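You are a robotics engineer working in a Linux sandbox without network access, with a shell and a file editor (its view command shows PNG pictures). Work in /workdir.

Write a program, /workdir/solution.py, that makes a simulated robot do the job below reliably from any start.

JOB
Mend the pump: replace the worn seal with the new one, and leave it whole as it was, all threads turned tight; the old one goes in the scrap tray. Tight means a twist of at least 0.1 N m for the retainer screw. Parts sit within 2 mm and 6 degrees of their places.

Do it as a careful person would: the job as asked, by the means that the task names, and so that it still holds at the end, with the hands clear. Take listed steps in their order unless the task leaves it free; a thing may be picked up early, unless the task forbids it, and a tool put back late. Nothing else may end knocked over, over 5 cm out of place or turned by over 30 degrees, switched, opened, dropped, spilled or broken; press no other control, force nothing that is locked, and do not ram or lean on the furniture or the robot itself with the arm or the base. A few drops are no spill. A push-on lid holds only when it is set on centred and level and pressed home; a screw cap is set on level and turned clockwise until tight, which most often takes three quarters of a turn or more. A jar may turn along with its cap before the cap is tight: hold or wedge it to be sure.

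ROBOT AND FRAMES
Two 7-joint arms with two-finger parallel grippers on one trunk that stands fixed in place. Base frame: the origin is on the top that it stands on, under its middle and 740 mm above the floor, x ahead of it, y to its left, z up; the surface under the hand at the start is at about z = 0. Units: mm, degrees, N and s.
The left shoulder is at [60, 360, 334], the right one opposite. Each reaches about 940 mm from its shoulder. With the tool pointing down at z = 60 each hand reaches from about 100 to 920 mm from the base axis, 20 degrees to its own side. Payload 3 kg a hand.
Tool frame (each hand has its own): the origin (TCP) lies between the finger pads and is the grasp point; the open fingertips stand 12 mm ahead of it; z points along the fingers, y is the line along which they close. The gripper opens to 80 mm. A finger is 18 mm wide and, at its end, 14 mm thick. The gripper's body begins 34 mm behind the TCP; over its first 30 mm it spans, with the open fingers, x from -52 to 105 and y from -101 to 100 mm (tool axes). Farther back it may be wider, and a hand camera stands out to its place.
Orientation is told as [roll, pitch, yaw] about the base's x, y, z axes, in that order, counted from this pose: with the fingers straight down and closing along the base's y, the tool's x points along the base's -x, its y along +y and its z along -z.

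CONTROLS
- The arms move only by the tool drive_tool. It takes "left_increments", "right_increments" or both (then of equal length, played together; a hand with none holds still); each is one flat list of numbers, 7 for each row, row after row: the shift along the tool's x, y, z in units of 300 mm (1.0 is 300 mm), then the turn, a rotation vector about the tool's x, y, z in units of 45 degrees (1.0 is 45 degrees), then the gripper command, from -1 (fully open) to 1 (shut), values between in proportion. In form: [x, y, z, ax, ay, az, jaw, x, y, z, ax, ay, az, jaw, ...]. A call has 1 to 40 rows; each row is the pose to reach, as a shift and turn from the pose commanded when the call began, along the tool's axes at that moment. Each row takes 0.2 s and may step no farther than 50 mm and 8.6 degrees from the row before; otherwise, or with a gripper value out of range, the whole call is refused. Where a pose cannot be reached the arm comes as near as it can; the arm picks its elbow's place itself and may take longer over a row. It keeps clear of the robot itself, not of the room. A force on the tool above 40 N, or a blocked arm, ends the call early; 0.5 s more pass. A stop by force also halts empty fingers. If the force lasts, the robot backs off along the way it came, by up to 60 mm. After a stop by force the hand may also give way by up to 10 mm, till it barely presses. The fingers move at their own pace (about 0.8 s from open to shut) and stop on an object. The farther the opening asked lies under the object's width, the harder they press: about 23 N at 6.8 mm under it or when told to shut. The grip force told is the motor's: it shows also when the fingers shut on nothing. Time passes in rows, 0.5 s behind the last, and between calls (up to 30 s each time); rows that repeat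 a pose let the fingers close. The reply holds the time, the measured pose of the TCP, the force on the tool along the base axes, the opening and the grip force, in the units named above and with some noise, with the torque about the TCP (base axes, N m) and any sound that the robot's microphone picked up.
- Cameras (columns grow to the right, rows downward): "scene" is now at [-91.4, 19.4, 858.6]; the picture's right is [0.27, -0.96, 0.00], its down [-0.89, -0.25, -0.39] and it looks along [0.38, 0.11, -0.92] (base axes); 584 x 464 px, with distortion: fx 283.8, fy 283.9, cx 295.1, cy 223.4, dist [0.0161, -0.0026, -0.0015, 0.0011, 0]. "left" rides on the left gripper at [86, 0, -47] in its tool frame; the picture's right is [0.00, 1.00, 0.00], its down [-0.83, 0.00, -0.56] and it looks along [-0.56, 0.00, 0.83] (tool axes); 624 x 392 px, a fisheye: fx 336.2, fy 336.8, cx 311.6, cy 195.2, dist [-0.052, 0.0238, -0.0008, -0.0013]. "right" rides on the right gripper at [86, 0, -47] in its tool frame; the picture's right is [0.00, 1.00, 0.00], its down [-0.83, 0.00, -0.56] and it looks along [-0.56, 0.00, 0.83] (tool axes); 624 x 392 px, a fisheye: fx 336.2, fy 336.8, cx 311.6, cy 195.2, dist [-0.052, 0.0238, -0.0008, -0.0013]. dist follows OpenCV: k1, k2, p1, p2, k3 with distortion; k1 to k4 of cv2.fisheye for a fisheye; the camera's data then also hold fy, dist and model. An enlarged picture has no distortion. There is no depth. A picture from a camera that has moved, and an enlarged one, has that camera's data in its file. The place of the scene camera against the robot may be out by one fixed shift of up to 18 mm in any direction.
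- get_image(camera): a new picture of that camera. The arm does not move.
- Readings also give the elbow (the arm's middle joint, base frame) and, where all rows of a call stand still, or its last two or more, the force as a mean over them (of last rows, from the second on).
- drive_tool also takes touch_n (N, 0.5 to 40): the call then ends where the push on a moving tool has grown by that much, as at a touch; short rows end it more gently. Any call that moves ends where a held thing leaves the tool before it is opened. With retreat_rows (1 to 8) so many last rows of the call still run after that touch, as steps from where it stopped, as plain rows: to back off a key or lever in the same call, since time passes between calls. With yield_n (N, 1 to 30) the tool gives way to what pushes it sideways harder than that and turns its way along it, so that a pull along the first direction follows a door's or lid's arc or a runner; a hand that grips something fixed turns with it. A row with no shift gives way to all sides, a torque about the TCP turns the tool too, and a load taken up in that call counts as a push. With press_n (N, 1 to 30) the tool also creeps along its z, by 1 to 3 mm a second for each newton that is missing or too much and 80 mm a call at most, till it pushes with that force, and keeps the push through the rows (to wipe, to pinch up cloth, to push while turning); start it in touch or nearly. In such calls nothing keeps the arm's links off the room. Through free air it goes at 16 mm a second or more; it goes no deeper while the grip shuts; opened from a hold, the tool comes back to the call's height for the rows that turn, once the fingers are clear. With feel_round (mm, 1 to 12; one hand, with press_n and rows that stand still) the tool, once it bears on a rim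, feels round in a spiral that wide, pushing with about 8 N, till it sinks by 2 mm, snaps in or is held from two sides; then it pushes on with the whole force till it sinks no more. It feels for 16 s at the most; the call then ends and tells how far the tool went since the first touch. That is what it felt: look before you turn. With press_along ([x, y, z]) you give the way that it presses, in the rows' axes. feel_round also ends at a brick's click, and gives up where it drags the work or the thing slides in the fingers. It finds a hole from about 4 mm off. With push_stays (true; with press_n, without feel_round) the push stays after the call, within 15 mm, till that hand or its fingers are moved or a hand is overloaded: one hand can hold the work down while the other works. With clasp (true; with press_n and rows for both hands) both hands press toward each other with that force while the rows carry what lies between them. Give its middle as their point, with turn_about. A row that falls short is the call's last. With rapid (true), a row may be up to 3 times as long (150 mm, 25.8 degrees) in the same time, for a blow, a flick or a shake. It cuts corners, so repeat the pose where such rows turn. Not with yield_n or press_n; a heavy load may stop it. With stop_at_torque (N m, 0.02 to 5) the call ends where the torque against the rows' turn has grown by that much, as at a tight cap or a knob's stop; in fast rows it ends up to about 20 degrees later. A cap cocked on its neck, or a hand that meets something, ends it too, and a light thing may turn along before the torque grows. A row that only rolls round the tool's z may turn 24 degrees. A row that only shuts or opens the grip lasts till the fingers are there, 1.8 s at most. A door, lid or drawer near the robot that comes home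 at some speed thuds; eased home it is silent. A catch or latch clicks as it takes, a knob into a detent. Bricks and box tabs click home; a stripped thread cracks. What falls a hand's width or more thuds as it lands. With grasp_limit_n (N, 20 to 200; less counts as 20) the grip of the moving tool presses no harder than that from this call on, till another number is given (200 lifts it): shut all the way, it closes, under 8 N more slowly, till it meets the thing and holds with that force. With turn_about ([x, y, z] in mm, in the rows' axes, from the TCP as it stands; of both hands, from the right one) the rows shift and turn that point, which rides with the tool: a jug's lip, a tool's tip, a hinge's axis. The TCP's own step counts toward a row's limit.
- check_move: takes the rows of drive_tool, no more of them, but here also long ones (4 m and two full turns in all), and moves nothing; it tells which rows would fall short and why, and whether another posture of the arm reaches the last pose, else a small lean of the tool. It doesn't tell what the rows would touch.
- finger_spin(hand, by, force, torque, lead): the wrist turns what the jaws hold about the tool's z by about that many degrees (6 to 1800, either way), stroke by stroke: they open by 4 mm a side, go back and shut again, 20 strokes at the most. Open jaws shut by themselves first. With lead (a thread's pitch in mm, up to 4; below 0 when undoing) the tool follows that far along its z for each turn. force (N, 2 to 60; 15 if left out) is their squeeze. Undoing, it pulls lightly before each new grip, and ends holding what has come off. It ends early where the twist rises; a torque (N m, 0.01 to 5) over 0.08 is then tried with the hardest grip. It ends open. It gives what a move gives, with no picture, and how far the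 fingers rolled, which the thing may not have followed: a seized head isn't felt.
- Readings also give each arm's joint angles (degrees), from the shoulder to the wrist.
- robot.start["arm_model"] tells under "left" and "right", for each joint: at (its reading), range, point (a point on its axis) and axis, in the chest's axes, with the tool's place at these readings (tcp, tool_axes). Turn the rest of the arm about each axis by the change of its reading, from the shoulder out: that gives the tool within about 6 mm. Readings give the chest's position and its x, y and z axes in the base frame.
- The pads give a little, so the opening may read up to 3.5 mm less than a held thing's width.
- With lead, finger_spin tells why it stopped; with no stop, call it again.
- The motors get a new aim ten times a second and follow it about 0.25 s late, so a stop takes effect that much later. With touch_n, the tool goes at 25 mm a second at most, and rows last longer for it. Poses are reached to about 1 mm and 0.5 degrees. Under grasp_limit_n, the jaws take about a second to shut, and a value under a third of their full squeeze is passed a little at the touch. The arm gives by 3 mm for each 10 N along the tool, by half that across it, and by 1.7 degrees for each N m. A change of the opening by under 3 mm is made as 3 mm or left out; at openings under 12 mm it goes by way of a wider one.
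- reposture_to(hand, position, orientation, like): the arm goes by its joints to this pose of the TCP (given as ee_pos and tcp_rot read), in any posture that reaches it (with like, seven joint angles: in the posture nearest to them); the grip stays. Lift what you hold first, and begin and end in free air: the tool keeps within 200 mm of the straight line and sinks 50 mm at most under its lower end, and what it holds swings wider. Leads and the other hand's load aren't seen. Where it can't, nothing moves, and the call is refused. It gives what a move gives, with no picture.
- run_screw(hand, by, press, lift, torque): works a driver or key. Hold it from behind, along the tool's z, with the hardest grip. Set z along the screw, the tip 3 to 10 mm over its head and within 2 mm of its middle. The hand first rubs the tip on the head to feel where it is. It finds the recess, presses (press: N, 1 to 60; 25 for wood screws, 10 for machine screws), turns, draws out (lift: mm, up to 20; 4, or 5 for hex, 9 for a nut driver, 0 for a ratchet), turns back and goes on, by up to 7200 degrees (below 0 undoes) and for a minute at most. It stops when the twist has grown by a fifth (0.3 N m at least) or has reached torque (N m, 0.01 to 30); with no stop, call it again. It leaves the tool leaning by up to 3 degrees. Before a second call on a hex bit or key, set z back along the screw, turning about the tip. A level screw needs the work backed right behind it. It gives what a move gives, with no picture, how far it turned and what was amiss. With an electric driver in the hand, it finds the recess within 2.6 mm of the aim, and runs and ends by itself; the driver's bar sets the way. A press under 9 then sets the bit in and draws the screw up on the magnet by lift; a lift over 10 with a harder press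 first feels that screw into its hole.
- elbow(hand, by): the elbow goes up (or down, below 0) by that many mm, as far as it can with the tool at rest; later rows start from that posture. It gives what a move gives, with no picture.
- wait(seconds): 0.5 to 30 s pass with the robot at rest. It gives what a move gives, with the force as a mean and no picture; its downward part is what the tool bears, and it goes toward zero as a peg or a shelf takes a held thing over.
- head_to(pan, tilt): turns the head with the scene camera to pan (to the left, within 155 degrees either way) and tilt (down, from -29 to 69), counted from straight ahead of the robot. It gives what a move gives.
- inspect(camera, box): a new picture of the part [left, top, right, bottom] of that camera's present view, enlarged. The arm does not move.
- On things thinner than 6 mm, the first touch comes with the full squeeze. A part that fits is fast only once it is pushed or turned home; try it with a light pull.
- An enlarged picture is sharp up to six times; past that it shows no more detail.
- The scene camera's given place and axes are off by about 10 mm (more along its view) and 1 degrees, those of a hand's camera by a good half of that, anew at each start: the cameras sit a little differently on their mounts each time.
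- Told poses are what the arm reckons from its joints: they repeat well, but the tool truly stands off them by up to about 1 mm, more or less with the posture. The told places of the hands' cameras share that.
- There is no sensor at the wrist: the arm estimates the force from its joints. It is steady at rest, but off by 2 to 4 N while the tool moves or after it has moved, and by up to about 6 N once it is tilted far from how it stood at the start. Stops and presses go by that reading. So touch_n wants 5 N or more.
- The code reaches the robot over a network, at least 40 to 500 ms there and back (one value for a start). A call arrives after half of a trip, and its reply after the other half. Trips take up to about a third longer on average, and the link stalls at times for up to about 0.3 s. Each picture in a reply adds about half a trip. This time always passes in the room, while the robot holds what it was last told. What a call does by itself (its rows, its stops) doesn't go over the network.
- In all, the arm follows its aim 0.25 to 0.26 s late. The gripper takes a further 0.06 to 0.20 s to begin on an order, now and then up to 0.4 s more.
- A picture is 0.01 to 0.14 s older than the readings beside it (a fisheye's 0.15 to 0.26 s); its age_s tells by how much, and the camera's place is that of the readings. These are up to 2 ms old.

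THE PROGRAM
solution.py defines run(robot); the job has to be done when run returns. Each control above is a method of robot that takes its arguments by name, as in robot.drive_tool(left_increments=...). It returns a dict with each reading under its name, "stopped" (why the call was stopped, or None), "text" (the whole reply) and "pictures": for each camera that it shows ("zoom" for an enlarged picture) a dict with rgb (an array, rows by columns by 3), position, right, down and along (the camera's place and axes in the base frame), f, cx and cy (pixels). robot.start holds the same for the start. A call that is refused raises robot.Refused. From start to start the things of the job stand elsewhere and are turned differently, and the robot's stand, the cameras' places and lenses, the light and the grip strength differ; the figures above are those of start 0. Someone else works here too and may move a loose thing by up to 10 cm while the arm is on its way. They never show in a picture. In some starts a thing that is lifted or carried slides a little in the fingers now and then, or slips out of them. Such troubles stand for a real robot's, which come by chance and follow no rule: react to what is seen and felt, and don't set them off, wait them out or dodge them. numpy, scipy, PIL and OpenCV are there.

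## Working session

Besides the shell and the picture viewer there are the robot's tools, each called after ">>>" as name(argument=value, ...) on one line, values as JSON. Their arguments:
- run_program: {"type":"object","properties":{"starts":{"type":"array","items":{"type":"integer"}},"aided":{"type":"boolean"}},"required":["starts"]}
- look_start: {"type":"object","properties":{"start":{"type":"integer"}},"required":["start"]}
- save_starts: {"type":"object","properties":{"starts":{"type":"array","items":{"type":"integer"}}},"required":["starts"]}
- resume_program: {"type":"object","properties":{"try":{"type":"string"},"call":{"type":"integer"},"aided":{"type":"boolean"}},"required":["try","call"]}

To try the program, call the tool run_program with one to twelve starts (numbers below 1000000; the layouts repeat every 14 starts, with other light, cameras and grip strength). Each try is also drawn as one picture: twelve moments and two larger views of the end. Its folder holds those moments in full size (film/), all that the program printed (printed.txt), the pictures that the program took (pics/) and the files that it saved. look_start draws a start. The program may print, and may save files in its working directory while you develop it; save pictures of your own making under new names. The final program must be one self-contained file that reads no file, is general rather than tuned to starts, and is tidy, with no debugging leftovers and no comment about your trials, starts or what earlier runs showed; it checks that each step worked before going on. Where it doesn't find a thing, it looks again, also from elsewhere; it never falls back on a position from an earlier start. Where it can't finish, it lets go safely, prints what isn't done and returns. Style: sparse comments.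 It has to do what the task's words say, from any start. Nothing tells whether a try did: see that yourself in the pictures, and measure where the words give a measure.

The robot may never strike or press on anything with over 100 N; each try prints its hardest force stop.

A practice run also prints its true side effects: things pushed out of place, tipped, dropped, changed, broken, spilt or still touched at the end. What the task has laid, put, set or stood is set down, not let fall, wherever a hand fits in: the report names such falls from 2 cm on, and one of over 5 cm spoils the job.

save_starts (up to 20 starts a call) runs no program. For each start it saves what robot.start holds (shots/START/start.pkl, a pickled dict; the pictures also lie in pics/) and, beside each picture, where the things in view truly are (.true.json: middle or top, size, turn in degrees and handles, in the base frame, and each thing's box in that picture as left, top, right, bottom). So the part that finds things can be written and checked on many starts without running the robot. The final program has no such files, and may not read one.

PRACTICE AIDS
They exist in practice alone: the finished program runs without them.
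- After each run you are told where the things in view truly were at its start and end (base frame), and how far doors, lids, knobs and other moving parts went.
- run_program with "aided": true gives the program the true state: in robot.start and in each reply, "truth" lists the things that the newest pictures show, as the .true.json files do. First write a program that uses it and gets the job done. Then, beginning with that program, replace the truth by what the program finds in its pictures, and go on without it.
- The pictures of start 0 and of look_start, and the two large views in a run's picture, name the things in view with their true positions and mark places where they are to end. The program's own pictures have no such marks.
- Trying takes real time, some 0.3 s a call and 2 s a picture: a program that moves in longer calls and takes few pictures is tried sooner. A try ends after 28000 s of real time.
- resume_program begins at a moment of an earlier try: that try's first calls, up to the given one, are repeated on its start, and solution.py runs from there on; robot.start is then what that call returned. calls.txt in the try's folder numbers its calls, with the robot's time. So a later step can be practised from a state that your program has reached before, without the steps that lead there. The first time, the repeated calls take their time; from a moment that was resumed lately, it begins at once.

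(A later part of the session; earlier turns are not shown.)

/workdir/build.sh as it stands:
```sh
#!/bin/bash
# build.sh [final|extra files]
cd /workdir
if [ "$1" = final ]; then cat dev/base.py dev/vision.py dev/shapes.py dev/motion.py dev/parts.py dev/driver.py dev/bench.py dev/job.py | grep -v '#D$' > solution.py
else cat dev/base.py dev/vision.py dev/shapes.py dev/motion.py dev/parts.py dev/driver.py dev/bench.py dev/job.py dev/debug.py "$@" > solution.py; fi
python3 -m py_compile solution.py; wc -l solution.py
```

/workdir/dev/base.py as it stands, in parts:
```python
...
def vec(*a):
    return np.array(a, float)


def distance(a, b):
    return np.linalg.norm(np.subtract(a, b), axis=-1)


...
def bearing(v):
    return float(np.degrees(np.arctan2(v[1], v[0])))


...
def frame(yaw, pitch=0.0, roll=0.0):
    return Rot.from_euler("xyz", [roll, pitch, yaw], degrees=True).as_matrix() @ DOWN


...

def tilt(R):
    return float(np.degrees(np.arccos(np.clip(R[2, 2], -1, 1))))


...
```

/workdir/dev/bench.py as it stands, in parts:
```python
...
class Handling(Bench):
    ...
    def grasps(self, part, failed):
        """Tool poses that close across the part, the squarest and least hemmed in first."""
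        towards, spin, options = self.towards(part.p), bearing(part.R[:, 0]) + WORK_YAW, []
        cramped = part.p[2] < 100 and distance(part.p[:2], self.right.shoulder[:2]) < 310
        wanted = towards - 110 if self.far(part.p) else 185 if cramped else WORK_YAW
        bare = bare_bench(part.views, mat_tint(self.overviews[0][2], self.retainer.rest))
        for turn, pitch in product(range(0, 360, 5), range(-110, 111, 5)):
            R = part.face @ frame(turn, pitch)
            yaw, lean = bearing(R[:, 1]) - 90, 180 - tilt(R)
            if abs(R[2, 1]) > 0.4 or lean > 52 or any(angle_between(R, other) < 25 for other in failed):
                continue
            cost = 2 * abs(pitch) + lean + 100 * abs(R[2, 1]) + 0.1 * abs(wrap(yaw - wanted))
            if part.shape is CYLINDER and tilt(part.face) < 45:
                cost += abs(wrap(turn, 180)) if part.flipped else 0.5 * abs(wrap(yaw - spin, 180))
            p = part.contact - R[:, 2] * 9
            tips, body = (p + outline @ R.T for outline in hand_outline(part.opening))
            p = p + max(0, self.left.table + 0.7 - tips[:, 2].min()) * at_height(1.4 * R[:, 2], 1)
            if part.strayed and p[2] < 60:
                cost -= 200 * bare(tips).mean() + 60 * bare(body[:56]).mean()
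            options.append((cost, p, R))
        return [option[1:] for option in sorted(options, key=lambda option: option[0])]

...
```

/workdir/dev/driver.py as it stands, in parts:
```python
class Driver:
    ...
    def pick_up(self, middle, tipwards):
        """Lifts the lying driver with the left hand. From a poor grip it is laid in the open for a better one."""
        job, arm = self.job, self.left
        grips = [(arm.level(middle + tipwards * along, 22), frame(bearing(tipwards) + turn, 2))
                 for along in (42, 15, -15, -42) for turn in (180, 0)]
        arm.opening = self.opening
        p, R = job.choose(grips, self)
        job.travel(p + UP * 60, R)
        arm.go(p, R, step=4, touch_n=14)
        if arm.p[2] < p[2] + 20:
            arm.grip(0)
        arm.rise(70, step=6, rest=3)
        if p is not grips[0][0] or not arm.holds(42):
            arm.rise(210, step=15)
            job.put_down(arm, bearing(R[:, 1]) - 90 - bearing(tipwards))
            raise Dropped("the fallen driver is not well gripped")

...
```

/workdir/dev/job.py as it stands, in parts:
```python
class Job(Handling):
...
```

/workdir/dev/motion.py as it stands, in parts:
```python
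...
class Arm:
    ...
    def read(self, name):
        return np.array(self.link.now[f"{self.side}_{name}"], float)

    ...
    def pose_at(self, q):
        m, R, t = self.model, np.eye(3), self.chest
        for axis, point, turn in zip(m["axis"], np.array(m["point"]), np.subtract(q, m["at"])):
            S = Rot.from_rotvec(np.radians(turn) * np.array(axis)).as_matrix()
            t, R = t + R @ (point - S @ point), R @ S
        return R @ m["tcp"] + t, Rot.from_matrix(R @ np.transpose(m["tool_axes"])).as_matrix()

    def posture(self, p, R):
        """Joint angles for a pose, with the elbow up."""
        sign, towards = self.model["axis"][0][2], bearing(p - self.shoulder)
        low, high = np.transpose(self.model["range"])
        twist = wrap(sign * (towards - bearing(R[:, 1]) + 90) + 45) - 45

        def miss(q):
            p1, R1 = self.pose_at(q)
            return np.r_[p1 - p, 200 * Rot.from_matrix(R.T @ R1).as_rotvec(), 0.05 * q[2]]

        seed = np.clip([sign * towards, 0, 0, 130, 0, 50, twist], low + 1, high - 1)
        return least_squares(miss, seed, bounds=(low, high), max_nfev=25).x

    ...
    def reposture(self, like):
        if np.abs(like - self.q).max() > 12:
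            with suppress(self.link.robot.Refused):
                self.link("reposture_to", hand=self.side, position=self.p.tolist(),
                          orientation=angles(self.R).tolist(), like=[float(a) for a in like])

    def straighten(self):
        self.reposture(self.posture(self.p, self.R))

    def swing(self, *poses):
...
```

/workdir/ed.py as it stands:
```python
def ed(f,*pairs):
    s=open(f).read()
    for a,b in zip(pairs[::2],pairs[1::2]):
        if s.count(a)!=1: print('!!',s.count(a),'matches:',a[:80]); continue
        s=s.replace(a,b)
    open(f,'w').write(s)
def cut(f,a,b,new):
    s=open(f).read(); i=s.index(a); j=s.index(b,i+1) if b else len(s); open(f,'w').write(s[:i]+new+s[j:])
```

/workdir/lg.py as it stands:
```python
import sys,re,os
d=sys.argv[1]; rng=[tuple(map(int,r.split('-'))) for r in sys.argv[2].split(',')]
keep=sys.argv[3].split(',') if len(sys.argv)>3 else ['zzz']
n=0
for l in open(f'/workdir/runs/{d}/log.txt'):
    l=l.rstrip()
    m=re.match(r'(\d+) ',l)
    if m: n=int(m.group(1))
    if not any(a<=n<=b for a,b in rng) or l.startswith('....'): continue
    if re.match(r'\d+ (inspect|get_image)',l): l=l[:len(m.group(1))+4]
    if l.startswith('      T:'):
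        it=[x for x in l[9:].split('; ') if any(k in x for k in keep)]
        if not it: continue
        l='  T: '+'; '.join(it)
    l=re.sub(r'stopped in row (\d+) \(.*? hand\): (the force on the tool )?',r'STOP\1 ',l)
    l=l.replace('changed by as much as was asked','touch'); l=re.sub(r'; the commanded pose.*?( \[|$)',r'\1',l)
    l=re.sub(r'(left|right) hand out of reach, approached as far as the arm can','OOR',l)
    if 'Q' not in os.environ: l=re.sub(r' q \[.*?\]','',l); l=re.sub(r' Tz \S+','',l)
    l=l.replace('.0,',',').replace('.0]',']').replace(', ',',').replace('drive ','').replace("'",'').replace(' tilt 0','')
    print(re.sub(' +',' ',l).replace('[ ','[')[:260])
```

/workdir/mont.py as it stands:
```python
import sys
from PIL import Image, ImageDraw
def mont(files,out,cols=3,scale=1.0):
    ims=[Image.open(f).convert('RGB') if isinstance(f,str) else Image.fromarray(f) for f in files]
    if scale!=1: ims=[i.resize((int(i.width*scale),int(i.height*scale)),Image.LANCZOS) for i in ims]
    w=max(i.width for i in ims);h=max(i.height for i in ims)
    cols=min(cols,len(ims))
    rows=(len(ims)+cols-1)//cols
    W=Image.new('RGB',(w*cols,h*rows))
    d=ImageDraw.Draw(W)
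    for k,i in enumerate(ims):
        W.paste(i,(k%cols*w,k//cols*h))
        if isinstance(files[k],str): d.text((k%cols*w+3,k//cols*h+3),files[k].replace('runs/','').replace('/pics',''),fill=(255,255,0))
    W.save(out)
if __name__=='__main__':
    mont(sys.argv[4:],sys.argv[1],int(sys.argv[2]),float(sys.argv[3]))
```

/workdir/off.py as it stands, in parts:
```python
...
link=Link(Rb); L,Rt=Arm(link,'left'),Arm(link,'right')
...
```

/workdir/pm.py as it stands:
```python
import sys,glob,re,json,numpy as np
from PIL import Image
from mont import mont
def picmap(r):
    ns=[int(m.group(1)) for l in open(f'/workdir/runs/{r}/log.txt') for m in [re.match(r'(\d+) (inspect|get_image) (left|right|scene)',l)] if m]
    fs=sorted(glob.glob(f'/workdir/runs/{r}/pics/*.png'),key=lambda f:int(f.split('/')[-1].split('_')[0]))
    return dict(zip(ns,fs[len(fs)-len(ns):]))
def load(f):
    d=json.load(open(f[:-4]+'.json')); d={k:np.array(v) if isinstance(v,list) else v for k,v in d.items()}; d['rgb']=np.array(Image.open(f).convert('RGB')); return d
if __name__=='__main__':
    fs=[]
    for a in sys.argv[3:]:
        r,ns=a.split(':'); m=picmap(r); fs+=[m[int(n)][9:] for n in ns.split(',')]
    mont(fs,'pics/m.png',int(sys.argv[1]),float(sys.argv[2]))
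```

```bash
cd /workdir; Q=1 python3 lg.py 032_start1 79-86 finned; echo; Q=1 python3 lg.py 032_start2 311-321 retainer; echo;  Q=1 python3 lg.py 032_start11 216-221; echo; Q=1 python3 lg.py 032_start12 259-266
```

```text
79 r 138.5 [451.1,-6.7,349.2] [96.1,0,-0.2] F [3.2,-2.7,4] Tz 0.27 g 56.8 28.2 q [-10,-3,32,145,112,83,-55] {grasp_limit_n: 200} [hardest press of base,trunk or arm so far: 94 N]
 T: finned cylinde ([451,-8,349],-1,97)
 >>79 !!! hand-over True [0.3 0.6 0.7] [3.2 -2.7 4. ] ([451,-8,349],97) [450.8 -2. 349.1]
80 l 139.5 [450.6,0.9,349.6] [3.1,-87.6,-93.1] F [-1.1,1.9,1.3] Tz 0.15 g 79.5 0.1 q [26,-6,-2,144,107,72,-140] {grasp_limit_n: 200} [hardest press of base,trunk or arm so far: 94 N]
 T: finned cylinde ([451,-8,348],0,97)
81 l 141.6 [450.6,60.8,351.7] [2.8,-87.6,-92.8] F [-0.3,1.8,0] Tz -0.04 g 79.5 0.1 q [22,-9,-6,148,100,77,-140] [hardest press of base,trunk or arm so far: 94 N]
82 r 143.2 [451.7,-107,338.1] [96.1,0,0.2] F [5.8,-1,-0.4] Tz 0.47 g 56.8 28.0 q [-17,-5,23,150,100,93,-55] [hardest press of base,trunk or arm so far: 94 N]
 T: finned cylinde ([452,-109,338],0,97)
83 l 147.9 [442.4,182,462.8] [0,0.1,-24.9] F [0.3,0.1,-0.2] Tz -0.14 g 79.5 0.1 q [6,-26,16,125,7,80,-6] [hardest press of base,trunk or arm so far: 94 N]
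 T: finned cylinde ([452,-108,338],0,97)
84 repos l 149.2 [442.6,182,462.7] [0,0.1,-24.9] F [0.4,0.2,0.9] Tz -0.09 g 79.5 0.0 q [25,-25,0,125,0,80,0] [hardest press of base,trunk or arm so far: 94 N]
85 reposture_to REFUSED it found no way there; nothing moved
86 r 157.0 [511.5,-157.2,579.4] [-62.7,29.1,132.6] F [3.6,-2.8,-1.1] Tz 0.3 g 56.8 28.0 q [68,-28,-25,116,135,-28,95] [hardest press of base,trunk or arm so far: 94 N]
 T: finned cylinde ([510,-157,580],135,66)

311 l 566.0 [450.1,1.1,350.1] [0.1,-87.9,-89.9] F [-1.4,3,-1.4] Tz 0.06 g 79.6 0.0 q [30,-6,-5,144,108,71,-141] {grasp_limit_n: 200}
 T: seal retainer ([450,-13,351],-5,91)
312 l 568.3 [449.6,61,352.7] [0.6,-87.9,-90.4] F [-1.3,2.5,-1.2] Tz 0.05 g 79.6 0.0 q [21,-10,-5,148,101,77,-139]
313 r 570.0 [441.2,-124.6,347.4] [91,-0.2,-4.8] F [-1.4,-6.5,-1.8] Tz -0.05 g 25.0 19.9 q [110,-84,-95,130,-160,-26,-200]
 T: seal retainer ([443,-112,347],-6,91)
314 l 574.7 [442.1,181.6,462.7] [-0.2,-0.1,-24.9] F [-1.4,0,-0.5] Tz -0.01 g 79.6 0.0 q [5,-26,16,125,8,80,-7]
315 repos l 576.2 [441.6,181.7,462.6] [-0.2,-0.1,-24.9] F [-1.4,0,-1.2] Tz 0.04 g 79.6 0.0 q [25,-25,0,125,0,80,0]
316 reposture_to REFUSED it found no way there; nothing moved
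317 r 578.0 [393.6,-106.7,305] [78,6.1,5.4] F [-0.3,-5,-0.5] Tz -0.09 g 25.0 20.2 q [116,-70,-97,131,-163,-33,-189] [OOR: row 4 (row 4: joint 5,6 at its end (1 is at the shoulder); short by 22.0 mm and 8.0 degrees)]
 T: seal retainer ([393,-94,302],14,78)
Traceback (most recent call last):
 File "solution.py",line 1550,in run
 todo[0][1]()
 ~~~~~~~~~~^^
 File "solution.py",line 1502,in fit_retainer
 self.carry(self.retainer,self.install)
 ~~~~~~~~~~^^^^^^^^^^^^^^^^^^^^^^^^^^^^^
 File "solution.py",line 1624,in carry
 return _carry(self,part,deliver)
 File "solution.py",line 1360,in carry
 self.turn_over(part) if abs(slant) < 35 and not self.driver.held else self.set_aside(part)
 ~~~~~~~~~~~~~~^^^^^^
 File "solution.py",line 1334,in turn_over
 right.swing((p + UP * 200,R))
 ~~~~~~~~~~~^^^^^^^^^^^^^^^^^^^
 File "solution.py",line 610,in swing
 self.follow(way)
 ~~~~~~~~~~~^^^^^
 File "solution.py",line 542,in follow
 return self.play(poses + poses[-1:] * rest,**options)
 ~~~~~~~~~^^^^^^^^^^^^^^^^^^^^^^^^^^^^^^^^^^^^^^
 File "solution.py",line 1644,in play
 return _play(self,poses,**options)
 File "solution.py",line 522,in play
 raise Trouble(stopped or f"the {self.side} arm falls short")
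<run_path>.Trouble: the right arm falls short

318 l 579.0 [441.7,181.3,472.5] [-0.3,-0.1,-24.9] F [-1.6,0.7,-0.2] Tz -0.01 g 79.6 0.0 q [25,-25,0,124,0,81,0]
 T: seal retainer ([393,-95,302],14,78)
319 r 580.5 [392.8,-104.6,334.4] [78,6,4.8] F [-1.5,-5,-2.1] Tz -0.23 g 25.0 20.3 q [114,-69,-93,131,-163,-33,-184] [OOR: row 4 (row 4: joint 5,6 at its end (1 is at the shoulder); short by 11.0 mm and 1.0 degrees)]
 T: seal retainer ([392,-93,332],13,78)
320 repos r 586.2 [493.6,-196.5,397] [78,6.1,134.9] F [1.5,-0.7,-2.3] Tz -0.49 g 25.0 20.2 q [54,35,-31,79,-22,141,-122] stopped (right hand): the arm was blocked (hand on something outside) [the right wrist leant on something,up to 166 N,stopped (right hand):
 T: seal retainer ([485,-205,394],143,78)
321 r 587.2 [494,-198.7,395.3] [77.4,6.5,134.9] F [0.2,-1.1,-2.2] Tz -0.49 g 25.0 20.3 q [54,34,-32,79,-22,140,-122] STOP2 the arm was blocked (hand on something outside) [the right wrist leant on something,up to 24 N]
 T: seal retainer ([486,-207,393],144,77)

216 l 398.7 [350.5,-121.2,64] [2,42.5,-42.3] F [2.7,-0.6,-0.5] Tz 0.09 g 42.3 10.0 q [64,50,-10,82,14,90,6]
 >>216 held worn seal -1 0 True
217 l 400.8 [319.4,-129,230.5] [2,42.5,-42.3] F [4.7,0,0.4] Tz 0.18 g 42.3 9.7 q [66,34,-10,84,13,104,11]
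218 l 401.9 [333.8,-115.4,239.2] [-0.5,40.6,-44.1] F [2.8,-0.6,1.2] Tz 0.11 g 42.3 10.5 q [65,32,-11,87,13,102,8] [OOR: row 2 (row 2: the arm would meet the other arm; short by 36.0 mm and 4.0 degrees)]
Traceback (most recent call last):
 File "solution.py",line 1550,in run
 todo[0][1]()
 ~~~~~~~~~~^^
 File "solution.py",line 1520,in <lambda>
 ("scrap the worn seal",lambda: self.carry(self.worn,self.scrap)),
 ~~~~~~~~~~^^^^^^^^^^^^^^^^^^^^^^^
 File "solution.py",line 1624,in carry
 return _carry(self,part,deliver)
 File "solution.py",line 1364,in carry
 return deliver(part)
 File "solution.py",line 1469,in scrap
 floor,R = self.find_tray()
 ~~~~~~~~~~~~~~^^
 File "solution.py",line 1448,in find_tray
 self.turn_hand(self.round_shoulder(50,320),leaning(50,10,0))
 ~~~~~~~~~~~~~~^^^^^^^^^^^^^^^^^^^^^^^^^^^^^^^^^^^^^^^^^^^^^^^^^^
 File "solution.py",line 1028,in turn_hand
 arm.swing(*[(self.round_shoulder(-20,380),frame(-60))] * (far[0] != far[1]),(end,R))
 ~~~~~~~~~^^^^^^^^^^^^^^^^^^^^^^^^^^^^^^^^^^^^^^^^^^^^^^^^^^^^^^^^^^^^^^^^^^^^^^^^^^^^^^^
 File "solution.py",line 610,in swing
 self.follow(way)
 ~~~~~~~~~~~^^^^^
 File "solution.py",line 542,in follow
 return self.play(poses + poses[-1:] * rest,**options)
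 ~~~~~~~~~^^^^^^^^^^^^^^^^^^^^^^^^^^^^^^^^^^^^^^
 File "solution.py",line 1644,in play
 return _play(self,poses,**options)
 File "solution.py",line 522,in play
 raise Trouble(stopped or f"the {self.side} arm falls short")
<run_path>.Trouble: the left arm falls short

219 l 403.6 [333.7,-115.3,290.5] [-0.4,40.6,-44] F [3.1,-0.9,0.8] Tz -0.01 g 42.3 9.2 q [65,29,-10,83,12,108,9] [OOR: row 5 (row 5: the arm would meet the other arm; short by 3.0 mm and 0.0 degrees)]
220 r 405.4 [559.6,-271.1,430.4] [0.1,-0.1,35.1] F [-0.1,-0.9,-3.6] Tz 0.12 g 42.0 40.7 q [10,-10,0,115,0,75,-25]
221 r 406.9 [560.8,-270,379.8] [0.1,-0.1,35.1] F [2.3,1.3,-2.3] Tz 0.05 g 42.0 40.4 q [10,-9,0,121,0,67,-25]

259 l 459.9 [185.6,-176,56.8] [0.2,-8.4,114.8] F [1.5,-1.5,-1.6] Tz -0.23 g 42.0 5.7 q [72,30,4,120,-1,38,-169]
 >>259 held new seal -8 0 True
260 l 462.0 [185.5,-175.9,258] [0.2,-8.3,114.8] F [0.9,-0.7,-0.1] Tz -0.17 g 42.0 5.6 q [68,9,9,116,0,62,-169] [OOR: row 7 (row 7: the arm would meet the other arm; short by 25.0 mm and 0.0 degrees)]
Traceback (most recent call last):
 File "solution.py",line 1550,in run
 todo[0][1]()
 ~~~~~~~~~~^^
 File "solution.py",line 1499,in fit_seal
 self.carry(part,self.install)
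 ~~~~~~~~~~^^^^^^^^^^^^^^^^^^^^
 File "solution.py",line 1624,in carry
 return _carry(self,part,deliver)
 File "solution.py",line 1360,in carry
 self.turn_over(part) if abs(slant) < 35 and not self.driver.held else self.set_aside(part)
 ~~~~~~~~~~~~~~^^^^^^
 File "solution.py",line 1309,in turn_over
 self.stand_back()
 ~~~~~~~~~~~~~~~^^
 File "solution.py",line 989,in stand_back
 arm.rise(300 - arm.p[2],rest=0)
 ~~~~~~~~^^^^^^^^^^^^^^^^^^^^^^^^
 File "solution.py",line 548,in rise
 return self.go(self.p + UP * by,**options)
 ~~~~~~~^^^^^^^^^^^^^^^^^^^^^^^^^^^^^
 File "solution.py",line 545,in go
 return self.follow([(p,self.R if R is None else R)],**options)
 ~~~~~~~~~~~^^^^^^^^^^^^^^^^^^^^^^^^^^^^^^^^^^^^^^^^^^^^^^
 File "solution.py",line 542,in follow
 return self.play(poses + poses[-1:] * rest,**options)
 ~~~~~~~~~^^^^^^^^^^^^^^^^^^^^^^^^^^^^^^^^^^^^^^
 File "solution.py",line 1644,in play
 return _play(self,poses,**options)
 File "solution.py",line 522,in play
 raise Trouble(stopped or f"the {self.side} arm falls short")
<run_path>.Trouble: the left arm falls short

261 l 462.8 [185.5,-176,257.8] [0.2,-8.4,114.8] F [0.9,-0.7,-0.1] Tz -0.16 g 42.0 5.6 q [68,10,9,116,0,62,-169] [OOR: row 1 (row 1: the arm would meet the other arm; short by 7.0 mm and 0.0 degrees)]
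262 r 464.7 [479.8,-420.6,449.4] [0.2,0,35.1] F [-2,-0.6,0] Tz -0.05 g 79.8 0.0 q [3,-25,-10,126,-4,78,-40]
263 r 466.1 [480.1,-420.1,400.1] [0.2,0.1,35] F [-0.6,0.7,0.4] Tz 0.07 g 79.8 0.1 q [3,-24,-10,133,-4,71,-40]
264 l 469.1 [392.6,-90.8,300.8] [0.1,0.1,179.7] F [-1.1,-1,-1.2] Tz -0.05 g 42.0 5.4 q [56,4,-2,119,0,57,-127]
265 l 477.7 [391.9,-90.4,141] [0.1,0.1,179.6] F [2,-1.9,0.9] Tz 0.11 g 42.0 5.6 q [59,18,-6,126,3,36,-129] {touch_n: 8}
266 l 485.1 [392.7,-89.3,14.4] [0.1,0,-179.9] F [-0.1,-1.9,-1] Tz -0.01 g 42.0 5.4 q [59,35,-5,123,7,22,-132] {touch_n: 8} STOP34 touch
```

```bash
cd /workdir; sed -i 's/^    if .Q. not in os.environ/    l=re.sub(r" ?\\[?hardest press of base, trunk or arm so far: (\\d+) N.\\]?",r" HP\\1",l)\n&/' lg.py; sed -i 's/^    if not any(a<=n<=b/    if re.match(r"Traceback|  File|    [a-z~^(]|     +[~^]|$",l): continue\n&/' lg.py; for d in runs/02[4-9]* runs/03*; do m=$(grep -m1 -E "hardest press|leant on" $d/log.txt | cut -d' ' -f1); [ -n "$m" ] && echo $d $m; done; Q=1 python3 lg.py 032_start1 72-78; echo; Q=1 python3 lg.py 032_start2 303-310;  echo; Q=1 python3 lg.py 032_start3 74-90; echo; Q=1 python3 lg.py 032_start5 237-253
```

```text
runs/032_start1 76
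runs/032_start2 320
72 l 121.5 [450.6,0.9,349.2] [2.2,-87.7,-92.1] F [-1.3,2.5,-1.4] Tz 0.19 g 56.5 27.7 q [45,-6,-20,144,107,70,-141]
73 repos l 123.0 [450.6,0.9,349.1] [1.2,-87.7,-91.2] F [-1.9,2.6,0] Tz 0.23 g 56.5 26.9 q [26,-6,-2,144,107,72,-141]
74 ins
 fit74 CYLINDER 6 [451. 21.8 353.7] [0.3 -0.2 2.1] tilt 96 yaw -51.9 score 0.32
 fit74 CYLINDER 6 [450.6 17. 352.3] [-0.1 -5. 6.7] tilt 97 yaw -128.1 score 0.46
75 r 127.5 [452.2,-116.2,336.6] [96,0,0.3] F [5.3,0.1,-0.4] Tz 0.35 g 76.0 0.0 q [11,-4,-6,150,97,92,-55]
76 repos r 129.9 [581.8,-72.4,299.2] [69.7,-0.5,20.7] F [3.4,-0.9,-2.4] Tz 0.18 g 76.0 0.1 q [-11,21,25,111,62,78,-38] stopped (right hand): the force on the tool passed its limit at 40 N (the readings are from after the stop); t [the right wrist leant on some
77 r 132.9 [450.9,-53,343.4] [96.3,-0.2,0.4] F [5.3,-1.1,0] Tz 0.41 g 76.0 0.1 q [-14,-4,29,148,107,88,-55] [the right wrist leant on something,up to 29 N, HP94
78 r 136.9 [450.9,-6.6,348.4] [96.3,-0.2,0.4] F [5.1,-1.9,-0.9] Tz 0.31 g 76.0 0.0 q [-10,-2,32,145,112,83,-55] {touch_n: 10} [HP94

303 l 543.8 [450,0.9,349.8] [0.5,-87.9,-90.3] F [-1.6,2.7,-1.6] Tz 0.16 g 37.4 19.8 q [54,-6,-28,144,107,69,-141]
304 repos l 545.7 [450,0.8,349.9] [-0.3,-87.8,-89.5] F [-1.3,2.2,-1.5] Tz 0.15 g 37.4 19.8 q [30,-6,-5,144,108,71,-141]
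305 ins
 fit305 RETAINER 6 [450.7 -5.4 349.4] [-0.1 0. -0.1] tilt 91 yaw 176.0 score 0.36
 fit305 RETAINER 6 [450.6 -6.2 350.3] [-0.2 -0.8 2.7] tilt 91 yaw 176.0 score 0.61
 >>305 slid retainer [-0.2 -0.8 0.8] 91
306 r 551.5 [561.7,-401.2,636.1] [23.6,83.3,-144.7] F [-0.2,-3.7,-0.5] Tz 0.2 g 44.1 0.0 q [33,-37,-43,137,-60,-12,-150]
307 r 557.0 [439,-134.4,349.3] [91.3,0.3,-4.6] F [-0.7,-6.8,0.1] Tz -0.07 g 44.1 0.1 q [109,-83,-95,131,-158,-28,-201]
308 r 559.1 [445.2,-70.6,349.4] [90.8,0.2,-4.5] F [-1.7,-6.7,-2.1] Tz -0.04 g 44.1 0.1 q [118,-85,-94,128,-158,-21,-202]
309 r 563.2 [448.4,-25.8,350.6] [90.8,0.2,-4.5] F [-1.4,-6.6,-2.3] Tz -0.03 g 44.1 0.1 q [125,-86,-94,126,-158,-16,-202] {touch_n: 10}
310 r 564.6 [448.5,-25.8,350.5] [90.8,0.2,-4.5] F [-1.1,-6.7,-2.1] Tz -0.07 g 25.0 20.3 q [125,-86,-94,126,-158,-16,-202] {grasp_limit_n: 25}
 >>310 !!! hand-over True [-0.6 -0.4 0.5] [-1.1 -6.7 -2.1] ([450,-13,350],91) [450. -13.7 350.2]

74 repos l 125.0 [450.5,0.1,350] [3.4,-87.9,-93.3] F [0.7,1.8,-1.1] Tz -0.08 g 55.6 42.7 q [30,-6,-5,144,108,72,-141]
75 ins
 fit75 CYLINDER 6 [449.8 20.1 342.5] [0.3 -0.2 -1.1] tilt 77 yaw 131.0 score 0.37
 fit75 CYLINDER 6 [449.5 19.2 343.4] [0.1 -1.1 5.9] tilt 77 yaw 131.0 score 0.46
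76 r 129.2 [456,-115.7,373.1] [77.1,0.4,2.2] F [-1.8,-2.9,1.8] Tz -0.39 g 75.9 0.0 q [13,-16,-4,146,84,76,-39]
77 r 131.2 [452.3,-52.4,359.4] [77,0.4,2.2] F [0.4,-2.9,2.3] Tz -0.34 g 75.9 0.0 q [18,-12,2,145,92,69,-40]
78 r 135.0 [451,-8.7,349.1] [77.7,0.1,2.2] F [-1,-3,2] Tz -0.35 g 75.9 0.0 q [20,-8,5,142,98,66,-43] {touch_n: 10}
79 r 136.7 [451,-8.7,349.5] [77.7,0.1,2.2] F [-0.9,-3.2,2.4] Tz -0.36 g 55.4 43.0 q [20,-8,5,142,98,65,-43] {grasp_limit_n: 200}
 >>79 !!! hand-over True [0.1 -0. 0.5] [-0.9 -3.2 2.4] ([451,-3,348],77) [450.7 -3.5 347.8]
80 l 137.8 [450.5,0.1,350.1] [3.7,-87.9,-93.6] F [0.1,2.6,0.3] Tz -0.07 g 79.9 0.1 q [30,-6,-5,144,108,72,-141] {grasp_limit_n: 200}
81 l 140.0 [450.7,59.7,352.6] [3.8,-87.9,-93.7] F [-0.1,1.8,-1.7] Tz 0.02 g 79.9 0.0 q [20,-9,-4,148,101,77,-140]
82 r 141.6 [454.1,-106.3,370.5] [77.5,0.6,2] F [-1.6,-1,1.4] Tz -0.44 g 55.4 42.2 q [14,-15,-3,146,85,75,-39]
83 l 146.3 [442,182.5,463] [0,-0.2,-24.9] F [-0.3,0.9,-0.3] Tz 0.08 g 79.9 0.0 q [4,-27,17,125,8,80,-7]
84 repos l 147.7 [441.6,182.4,462.9] [0,-0.2,-25] F [0.2,-0.8,0.3] Tz 0.27 g 79.9 0.0 q [25,-25,0,125,0,80,0]
85 r 151.2 [430.7,-171.9,230] [-0.4,0,34.9] F [-2,-0.9,-1.2] Tz 0.01 g 55.1 43.0 q [9,-14,19,151,6,43,-12]
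86 repos r 152.5 [430.7,-171.7,230.3] [-0.4,0,35] F [-1.2,-0.7,-1.3] Tz -0.09 g 55.1 43.3 q [26,-14,1,151,0,43,-8]
87 r 155.7 [430.2,-171.4,51.3] [0.2,0,35] F [0,-1.5,0.8] Tz 0.16 g 55.1 42.9 q [25,16,2,152,-2,12,-7]
88 r 159.5 [430,-171.1,30.7] [0.2,0.1,35] F [1,-1.7,2.9] Tz -0.02 g 55.1 43.0 q [25,20,2,151,-2,9,-6] {touch_n: 5} STOP16 touch
 >>88 down cylinder 1.1 [0. 0. 35.]
89 r 160.5 [429.9,-171.1,30.6] [-0.3,0.2,35] F [0.5,-1.6,2.1] Tz 0.02 g 76.1 0.0 q [26,20,0,151,-3,9,-6] {grasp_limit_n: 200}
90 r 162.2 [429.1,-171.4,78.2] [-0.3,0.2,35] F [0.3,-1.3,-0.8] Tz -0.03 g 76.1 0.1 q [25,10,1,153,-2,17,-6]

237 repos l 462.6 [451.1,0.9,350.9] [-2.1,-88,-87.8] F [2.9,4.9,2.5] Tz -0.5 g 42.5 12.3 q [32,-6,-7,144,108,72,-141]
238 ins
 fit238 SEAL 6 [451.1 -5. 351.4] [1. -0. 0.6] tilt 95 yaw -176.3 score 0.41
 fit238 SEAL 6 [451.1 -5.2 352.4] [1.1 -0.2 2.7] tilt 96 yaw -176.0 score 0.48
239 r 467.0 [453.6,-126.5,341.8] [94.7,-0.1,0.8] F [2.2,-2.7,0.3] Tz 0.04 g 61.0 0.0 q [10,-6,-7,149,94,92,-54]
240 r 469.2 [451.8,-60.5,346.3] [94.6,0.2,1.1] F [2.8,-3.9,1.7] Tz 0.0 g 61.0 0.1 q [15,-5,-1,147,103,86,-54]
241 r 473.1 [451.5,-17.2,350.2] [94.6,0.2,1.1] F [4.1,-3.7,0.6] Tz 0.05 g 61.0 0.2 q [18,-3,2,145,108,82,-54] {touch_n: 10}
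242 r 475.0 [451.2,-17.3,351] [94.6,-0.1,1.1] F [3.6,-1.8,0.7] Tz -0.02 g 42.2 12.3 q [18,-3,2,145,108,82,-54] {grasp_limit_n: 25}
 >>242 !!! hand-over True [-0.1 -0.8 0.5] [3.6 -1.8 0.7] ([451,-8,352],95) [451.2 -9.3 351.1]
243 l 476.3 [451.1,0.9,351] [-1,-88,-88.9] F [2.7,4.3,2.7] Tz -0.43 g 79.9 0.1 q [32,-6,-7,144,108,72,-141] {grasp_limit_n: 200}
244 l 478.6 [450.6,60.6,353.1] [-0.4,-88,-89.5] F [4.1,5.2,2.5] Tz -0.65 g 79.9 0.1 q [22,-10,-5,148,100,77,-139]
245 r 480.3 [453.1,-116.1,342.3] [94.6,-0.1,1.1] F [5.5,-0.9,0.1] Tz 0.28 g 42.2 11.8 q [11,-6,-6,149,96,91,-54]
246 l 485.1 [442.5,182.4,463.7] [-0.1,-0.2,-24.7] F [-0.1,0.5,1] Tz 0.02 g 79.9 0.1 q [5,-26,16,125,7,80,-6]
247 repos l 486.6 [442.2,182.4,463.7] [-0.2,-0.2,-24.8] F [0.8,0.4,0.7] Tz 0.01 g 79.9 0.0 q [25,-25,0,125,0,80,0]
248 r 491.0 [443.9,-40.8,212.6] [-0.1,0.2,35.1] F [0.4,-2.4,0.4] Tz -0.06 g 42.2 11.6 q [26,2,14,136,-1,43,5]
249 repos r 492.2 [444,-41.1,212.6] [-0.1,0.2,35] F [0.4,-2.4,0.4] Tz -0.05 g 42.2 11.8 q [26,2,14,136,-1,43,5]
250 r 495.8 [443.9,-41.1,24.2] [-0.1,0.2,35] F [1.6,-0.3,0.6] Tz 0.03 g 42.2 12.1 q [30,28,8,135,-13,18,14]
251 r 498.4 [443.3,-40.8,14.1] [-0.1,0.2,35] F [1.1,-2,2.2] Tz -0.05 g 42.2 12.1 q [30,30,7,134,-13,17,14] {touch_n: 5} STOP10 touch
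 >>251 down new seal 1.5 [0. 0. 35.]
252 r 499.5 [443.4,-40.7,14.2] [0.1,-0.3,35] F [1.7,-0.3,1.9] Tz -0.07 g 61.2 0.1 q [30,30,7,135,-13,16,14] {grasp_limit_n: 200}
253 r 501.4 [443.5,-40.7,62] [0.1,-0.3,35] F [0.2,-0.6,-1] Tz -0.14 g 61.2 0.1 q [28,22,10,137,-10,21,12]grep: runs/025_start19/log.txt: No such file or directory
grep: runs/026_start22/log.txt: No such file or directory
```

```bash
cd /workdir; python3 - <<'E'
from ed import *
ed('dev/base.py','''def tilt(R):''','''def yaw_of(R):
    """The yaw of the nearest pose in which the tool points down."""
    return bearing([R[1, 1] - R[0, 0], -R[1, 0] - R[0, 1]])


def tilt(R):''')
ed('dev/motion.py','towards - bearing(R[:, 1]) + 90','towards - yaw_of(R)',
'''        self.reposture(self.posture(self.p, self.R))
''','''        if abs(self.q[2]) > 12:
            with suppress(self.link.robot.Refused):
                self.link("elbow", hand=self.side, by=400)
''')
ed('dev/driver.py','bearing(R[:, 1]) - 90 - bearing(tipwards)','yaw_of(R) - bearing(tipwards)')
ed('dev/bench.py','yaw, lean = bearing(R[:, 1]) - 90,','yaw, lean = yaw_of(R),')
exec(open('off.py').read())
print([round(yaw_of(frame(y,p,r))) for y,p,r in [(30,0,0),(120,40,0),(-90,-88,0),(0,0,96),(-170,10,0)]])
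for roll in (60,77,91,96,110,125):
  for yaw in (-10,0,10):
    R=frame(yaw,0,roll); p=vec(450,-10,350)-R[:,2]*110; q=Rt.posture(p,R); print(roll,yaw,q.round(),distance(Rt.pose_at(q)[0],p).round(1),end=' | ')
  print()
E
cat > dev/e9.py <<'E'

_steps=Job.steps
Job.steps=lambda self:_steps(self)[:4]
E
./build.sh dev/e9.py
```

```text
[30, 120, -90, 0, -170]
60 -10 [ 22. -31.  -0. 151.  74.  50. -15.] 0.0 | 60 0 [ 16. -24.  -0. 144.  70.  62. -21.] 0.0 | 60 10 [ 13. -16.  -0. 136.  65.  73. -25.] 0.0 | 
77 -10 [ 15. -27.  -0. 156.  95.  63. -38.] 0.0 | 77 0 [  9. -18.  -0. 149.  86.  74. -39.] 0.0 | 77 10 [  7.  -9.  -0. 139.  78.  84. -40.] 0.0 | 
91 -10 [  9. -18.  -0. 159. 106.  79. -53.] 0.0 | 91 0 [  5.  -9.  -0. 150.  95.  87. -51.] 0.0 | 91 10 [  4.  -1.  -0. 140.  86.  95. -50.] 0.0 | 
96 -10 [ 10. -14.  -2. 159. 108.  85. -57.] 0.3 | 96 0 [  5.  -5.  -0. 150.  97.  92. -55.] 0.0 | 96 10 [  3.   3.  -0. 140.  88.  99. -53.] 0.0 | 
110 -10 [  6.   1.  -0. 158. 112. 103. -69.] 0.0 | 110 0 [  4.   8.  -0. 149. 102. 107. -65.] 0.0 | 110 10 [  3.  14.  -0. 139.  93. 111. -61.] 0.0 | 
125 -10 [  9.  19.  -0. 152. 114. 122. -80.] 0.0 | 125 0 [ 27.  24. -20. 144. 111. 130. -72.] 0.2 | 125 10 [  6.  28.  -0. 135.  98. 124. -69.] 0.0 | 
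1621 solution.py
```

>>> run_program(starts=[0], aided=true)

```text
start 0: the program ran to its end; ended at 216 s after 121 calls; force stops 0; side effects: rs block power is still touched; picture: runs/033_start0/film.png
truly, at the start (base frame, mm): new seal middle [250.0, -260.0, 20.0], turned -90.0 degrees; finned cylinder middle [190.0, -40.0, 134.0], turned -90.0 degrees; cup seal leaflet middle [483.0, 404.0, 133.0], turned -93.0 degrees; electric cross screwdriver middle [211.0, 390.0, 159.0], turned -90.0 degrees
truly, at the end (base frame, mm): new seal middle [250.0, -260.0, 20.0], turned -90.0 degrees; seal retainer middle [341.0, -60.0, 8.0], turned -91.0 degrees; finned cylinder middle [431.0, -169.0, 24.0], turned -90.0 degrees; retainer screw middle [340.0, -60.0, 13.0], turned 105.0 degrees; worn seal middle [190.0, -40.0, 134.0], turned -90.0 degrees; scrap tray top [250.0, 600.0, 4.0], turned -180.0 degrees; electric cross screwdriver middle [556.0, -274.0, 341.0], turned 125.0 degrees; way bar (green end pushed in: it drives in; red: o middle [547.0, -279.0, 291.0], slid to -5.0 (shut -5.0, open 5.0); electric cross screwdriver shaft middle [546.0, -279.0, 237.0], turned to 6328.0 degrees (shut 0.0, open 360.0); returned twin pump middle [181.0, 20.0, 120.0], turned -90.0 degrees; cross screwdriver middle [159.0, -224.0, 15.0], turned -97.0 degrees
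truly, parts that move: way bar (green end pushed in: it drives in; red: o slides from -5 (shut) to 5 (open) mm: -5 at the start, -5 to -5 on the way, -5 at the end; electric cross screwdriver shaft turns from 0 (shut) to 360 (open) degrees: -0 at the start, -0 to 6328 on the way, 6328 at the end
The pump is mended.
```

```bash
cd /workdir; grep -v "^   " runs/033_start0/log.txt | grep -B1 "elbow" | sed -E 's/ F \[.*q \[/ q [/' | grep -v '^--' | cut -c1-260 | head -40; echo;  grep -v "^   " runs/031_start112/log.txt | grep -B1 "repos" | sed -E 's/ \[.*q \[/ q [/; s/, /,/g' | grep -v '^--' | cut -c1-100 | paste - - | head -20
```

```text
14 drive r 24.1 [479.6, -419.4, 401.5] [-0.1, 0.0, 35.0] q [8, -25, -14, 133, -6, 71, -38]   
15 elbow r 25.2 [479.6, -419.2, 401.5] [-0.1, 0.0, 35.1] q [8, -25, -14, 133, -6, 71, -38] {'by': 400}  ['right hand out of reach, approached as far as the arm can: row 1']
31 drive l 53.8 [320.1, -79.9, 230.2] [-0.2, 24.9, 179.8] q [12, -2, 51, 139, -37, 36, -88]   
32 elbow l 54.9 [320.0, -79.9, 230.3] [-0.2, 24.9, 179.8] q [12, -2, 51, 139, -37, 36, -88] {'by': 400}  ['left hand out of reach, approached as far as the arm can: row 1']
33 drive l 57.9 [320.3, -79.9, 229.6] [0.0, 0.3, 120.0] q [10, 2, 49, 133, -3, 45, -179]   
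34 elbow l 59.0 [320.3, -79.9, 229.6] [0.0, 0.3, 120.0] q [10, 2, 49, 133, -3, 45, -179] {'by': 400}  ['left hand out of reach, approached as far as the arm can: row 1']
51 drive l 88.8 [430.9, -170.0, 300.4] [0.2, -0.1, 120.4] q [14, 26, 48, 98, -20, 66, -172]   
52 elbow l 90.1 [431.1, -170.2, 300.2] [0.2, -0.1, 120.4] q [23, 23, 37, 98, -14, 65, -176] {'by': 400}  ['left hand out of reach, approached as far as the arm can: row 1']
54 drive l 97.8 [442.5, 181.5, 463.3] [0.1, -0.1, -25.4] q [0, -27, 20, 125, 9, 81, -9]   
55 elbow l 98.9 [442.6, 181.5, 463.2] [0.1, -0.1, -25.4] q [0, -27, 20, 125, 9, 81, -9] {'by': 400}  ['left hand out of reach, approached as far as the arm can: row 1']
56 elbow l 100.0 [442.6, 181.5, 463.2] [0.1, -0.1, -25.4] q [0, -27, 20, 125, 9, 81, -9] {'by': 400}  ['left hand out of reach, approached as far as the arm can: row 1']
57 drive l 101.2 [442.6, 181.5, 463.2] [0.1, -0.1, -24.9] q [0, -27, 21, 125, 9, 81, -8]   
58 elbow l 102.2 [442.6, 181.5, 463.2] [0.1, -0.1, -24.9] q [0, -27, 21, 125, 9, 81, -8] {'by': 400}  ['left hand out of reach, approached as far as the arm can: row 1']
59 drive l 105.6 [98.5, 349.6, 630.8] [-35.7, 30.0, -70.1] q [15, -50, 0, 115, 0, 160, -45]   
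60 elbow r 106.6 [479.6, -419.1, 401.5] [-0.1, 0.0, 35.1] q [8, -25, -13, 133, -6, 71, -38] {'by': 400}  ['right hand out of reach, approached as far as the arm can: row 1']
75 drive r 133.8 [227.9, 311.0, 309.6] [-0.4, -6.0, 179.4] q [26, 53, 74, 81, -45, 82, -81]   
76 elbow r 135.8 [227.1, 311.3, 309.8] [-0.2, -6.0, 179.7] q [51, 31, 30, 83, -10, 71, -98] {'by': 400}  ['right hand out of reach, approached as far as the arm can: row 1']
77 drive r 139.5 [410.3, -60.7, 440.4] [0.1, -5.8, 140.0] q [23, -18, 13, 121, 10, 78, -107]   
78 elbow r 140.6 [410.2, -60.4, 440.3] [0.1, -5.9, 140.1] q [23, -18, 13, 121, 10, 78, -107] {'by': 400}  ['right hand out of reach, approached as far as the arm can: row 1']
79 drive r 143.2 [410.0, -59.5, 439.6] [0.1, -6.1, 90.1] q [17, -22, 19, 125, 12, 72, -59]   
80 elbow r 144.2 [410.0, -59.4, 439.7] [0.1, -6.1, 90.1] q [17, -22, 19, 125, 12, 72, -59] {'by': 400}  ['right hand out of reach, approached as far as the arm can: row 1']
95 drive l 171.2 [442.4, 182.0, 463.2] [-0.2, 0.0, -25.1] q [4, -26, 17, 125, 8, 81, -7]   
96 elbow r 172.6 [190.1, -39.4, 381.8] [-0.2, -5.8, 90.1] q [45, -45, 18, 150, 17, 68, -37] {'by': 400}  ['right hand out of reach, approached as far as the arm can: row 1']
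97 drive r 176.2 [559.6, -271.6, 379.5] [0.3, 0.1, 34.8] q [12, -9, -2, 121, 0, 68, -25]   
98 elbow l 177.2 [442.0, 181.8, 463.0] [-0.2, 0.0, -25.1] q [4, -26, 17, 125, 8, 81, -7] {'by': 400}  ['left hand out of reach, approached as far as the arm can: row 1']
99 drive l 178.4 [442.0, 181.7, 463.0] [-0.2, 0.0, -25.2] q [4, -26, 17, 125, 8, 81, -7]   
100 elbow l 179.5 [442.0, 181.8, 463.0] [-0.2, 0.0, -25.1] q [4, -26, 17, 125, 8, 81, -7] {'by': 400}  ['left hand out of reach, approached as far as the arm can: row 1']
101 elbow l 180.6 [442.0, 181.8, 463.0] [-0.2, 0.0, -25.2] q [4, -26, 17, 125, 8, 81, -7] {'by': 400}  ['left hand out of reach, approached as far as the arm can: row 1']
103 drive l 188.3 [210.9, -39.7, 280.0] [0.2, 0.0, 120.2] q [54, -18, 15, 145, 6, 52, -175]   
104 elbow l 189.4 [210.9, -39.8, 280.1] [0.2, 0.0, 120.2] q [54, -18, 15, 145, 6, 52, -175] {'by': 400}  ['left hand out of reach, approached as far as the arm can: row 1']

2 drive r 3.0 q [26,-38,11,151,7,66,1]   	3 repos r 4.1 q [38,-37,0,151,0,66,8]   
14 drive r 18.2 q [57,-40,-11,151,-7,69,-98]   	15 repos r 19.4 q [45,-39,0,151,0,68,-105]   
16 drive r 23.6 q [5,-24,-11,133,-5,71,-39]   	17 repos r 24.7 q [-8,-24,-1,133,0,71,-43]   
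33 drive l 49.8 q [17,-1,46,139,-38,36,-87]   	34 repos l 52.0 q [41,-1,22,139,-39,36,-86]   
35 drive l 54.8 q [38,2,21,133,-1,45,-179]   	36 repos l 56.1 q [38,2,21,133,-1,45,-179]   
53 drive l 82.8 q [36,20,22,98,-8,63,-180]   	54 repos l 84.1 q [53,19,2,98,-1,63,-184]   
57 drive l 94.7 q [34,-51,-10,116,11,159,-20]   	58 repos l 96.1 q [15,-50,0,115,0,160,-45]   
59 drive r 100.1 q [25,-18,11,121,10,78,-106]   	60 repos r 101.3 q [38,-17,0,121,6,78,-104]   
64 drive r 105.7 q [58,29,21,83,-4,71,-101]   	65 repos r 108.1 q [26,53,75,81,-45,82,-80]   
72 drive r 119.6 q [27,53,74,80,-45,83,-81]   	73 repos r 122.4 q [73,28,2,83,5,72,-107]   
74 drive r 126.0 q [55,-18,-15,122,2,77,-100]   	75 repos r 127.3 q [38,-17,0,121,6,77,-104]   
90 inspect right	91 repos r 152.0 q [65,-43,1,151,4,66,-25]   
92 drive r 154.2 q [56,-21,-15,125,-1,71,-48]   	93 repos r 155.6 q [38,-20,0,125,5,71,-53]   
94 drive r 158.6 q [11,-25,-17,133,-8,71,-37]   	95 repos r 160.0 q [-7,-24,-1,133,0,71,-43]   
96 drive l 163.2 q [4,-26,17,125,8,81,-7]   	97 repos l 164.6 q [25,-25,0,125,0,80,0]   
166 drive l 279.5 q [-14,-37,-32,148,-18,75,-33]   	167 repos l 281.3 q [-50,-31,-1,149,0,72,-50]   
180 drive l 304.4 q [29,2,30,133,-1,46,-180]   	181 repos l 306.1 q [52,2,8,133,0,46,-181]   
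198 drive l 330.8 q [46,2,14,133,0,46,-180]   	199 repos l 331.7 q [46,2,14,133,0,46,-180]   
226 drive l 369.9 q [50,-21,22,145,9,55,-175]   	227 repos l 371.3 q [72,-20,0,145,0,55,-168]   
230 drive r 381.7 q [19,-22,17,125,12,72,-58]   	231 repos r 383.1 q [38,-21,0,126,5,72,-53]   
```

```bash
cd /workdir; python3 - <<'E'
from ed import *
ed('dev/motion.py','''        if abs(self.q[2]) > 12:
            with suppress(self.link.robot.Refused):
                self.link("elbow", hand=self.side, by=400)
''','''        self.reposture(self.posture(self.p, self.R))
''','''        if np.abs(like - self.q).max() > 12:
''','''        """Swings the elbow round with the tool in its place. A larger change could take a wide way."""
        if 12 < np.abs(like - self.q).max() < 90 and abs(like[5] - self.q[5]) < 30:
''')
E
python3 lg.py 032_start3 272-302 retainer | grep -vE "^[0-9]+ (l |repos|ins|get|check_move every)"; python3 lg.py 032_start3 290-300 | grep -E "ins|get" | tr '\n' ' ';  python3 lg.py 032_start0 120-133 | grep -E "ins|get" | tr '\n' ' '
```

```text
 T: seal retainer ([220,-46,188],-89,0); retainer screw ([220,-45,186],-91,0)
 >>272 !!! INJECT edge [25. -3. 200.]
 T: seal retainer ([265,-64,12],-108,180); retainer screw ([264,-63,13],-57,180)
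 >>273 !!! dropped retainer [206.4 -43.8 199.9]
 >>274 !!! search retainer
 >>283 place [191. -32. 129.] []
 >>299 place [269. -57. 19.] [10.2]
 >>300 !!! found retainer [264.4 -64.7 7.4] 177 0.78 ([265,-64,12],180)
292 ins 299 ins 300 get 126 get 129 ins 
```

```bash
cd /workdir; python3 lg.py 032_start3 300-335 retainer | grep -vE "^[0-9]+ (r |repos|ins|get)" | cut -c1-150 | tail -12;  python3 lg.py 032_start0 130-140 | grep -E "ins|get" | tr '\n' ' '; python3 pm.py 4 0.5 032_start3:292,299 032_start0:129,$(python3 lg.py 032_start0 130-140 | grep -m1 ins | cut -d' ' -f1)
```

```text
 >>305 tip [5.7 -0.4 191.8] [2.5 -0.6 191.8] 0.85 20.2 [-0.2 0.3 192. ]
306 l 563.1 [99.2,349.1,629.3] [-35.4,30.2,-69.7] F [1.1,1.6,0.7] g 79.7 0.0
 fit312 HOLE 2 [211. 388.9 69.7] [-0.1 -1.8 0. ] yaw 0.0 score 0.63
 fit314 HOLE 2 [211.9 389. 69.7] [0.9 0.1 0. ] yaw 0.0 score 0.67
 >>316 driver down [0.1 0.9 -63.5] [0.9 -0.4 -1.5]
325 l 602.9 [442.2,181.8,462.2] [0.1,0.2,-24.9] F [-0.1,0.7,0.7] g 79.7 0.2
327 l 609.2 [290.8,-9.3,325.5] [-0.2,0,175.6] F [1.1,0.9,0.8] g 79.7 0.1
328 l 611.6 [211,-41.6,280.7] [0.1,0.2,120] F [0.1,1.1,1] g 79.7 0.0
<run_path>.Trouble: the retainer is out of reach
329 l 613.6 [211.1,-41.3,299.7] [0.1,0.4,120] F [0.7,0.3,0.1] g 57.5 0.1
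332 l 621.8 [406.4,103.4,419.8] [-0.2,0,-80.2] F [-1,0.7,0.2] g 57.5 0.0
333 l 624.2 [442.7,181.5,463.3] [0,0,-25.4] F [-0.2,1.1,0.4] g 57.5 0.1
134 ins 140 ins 
```

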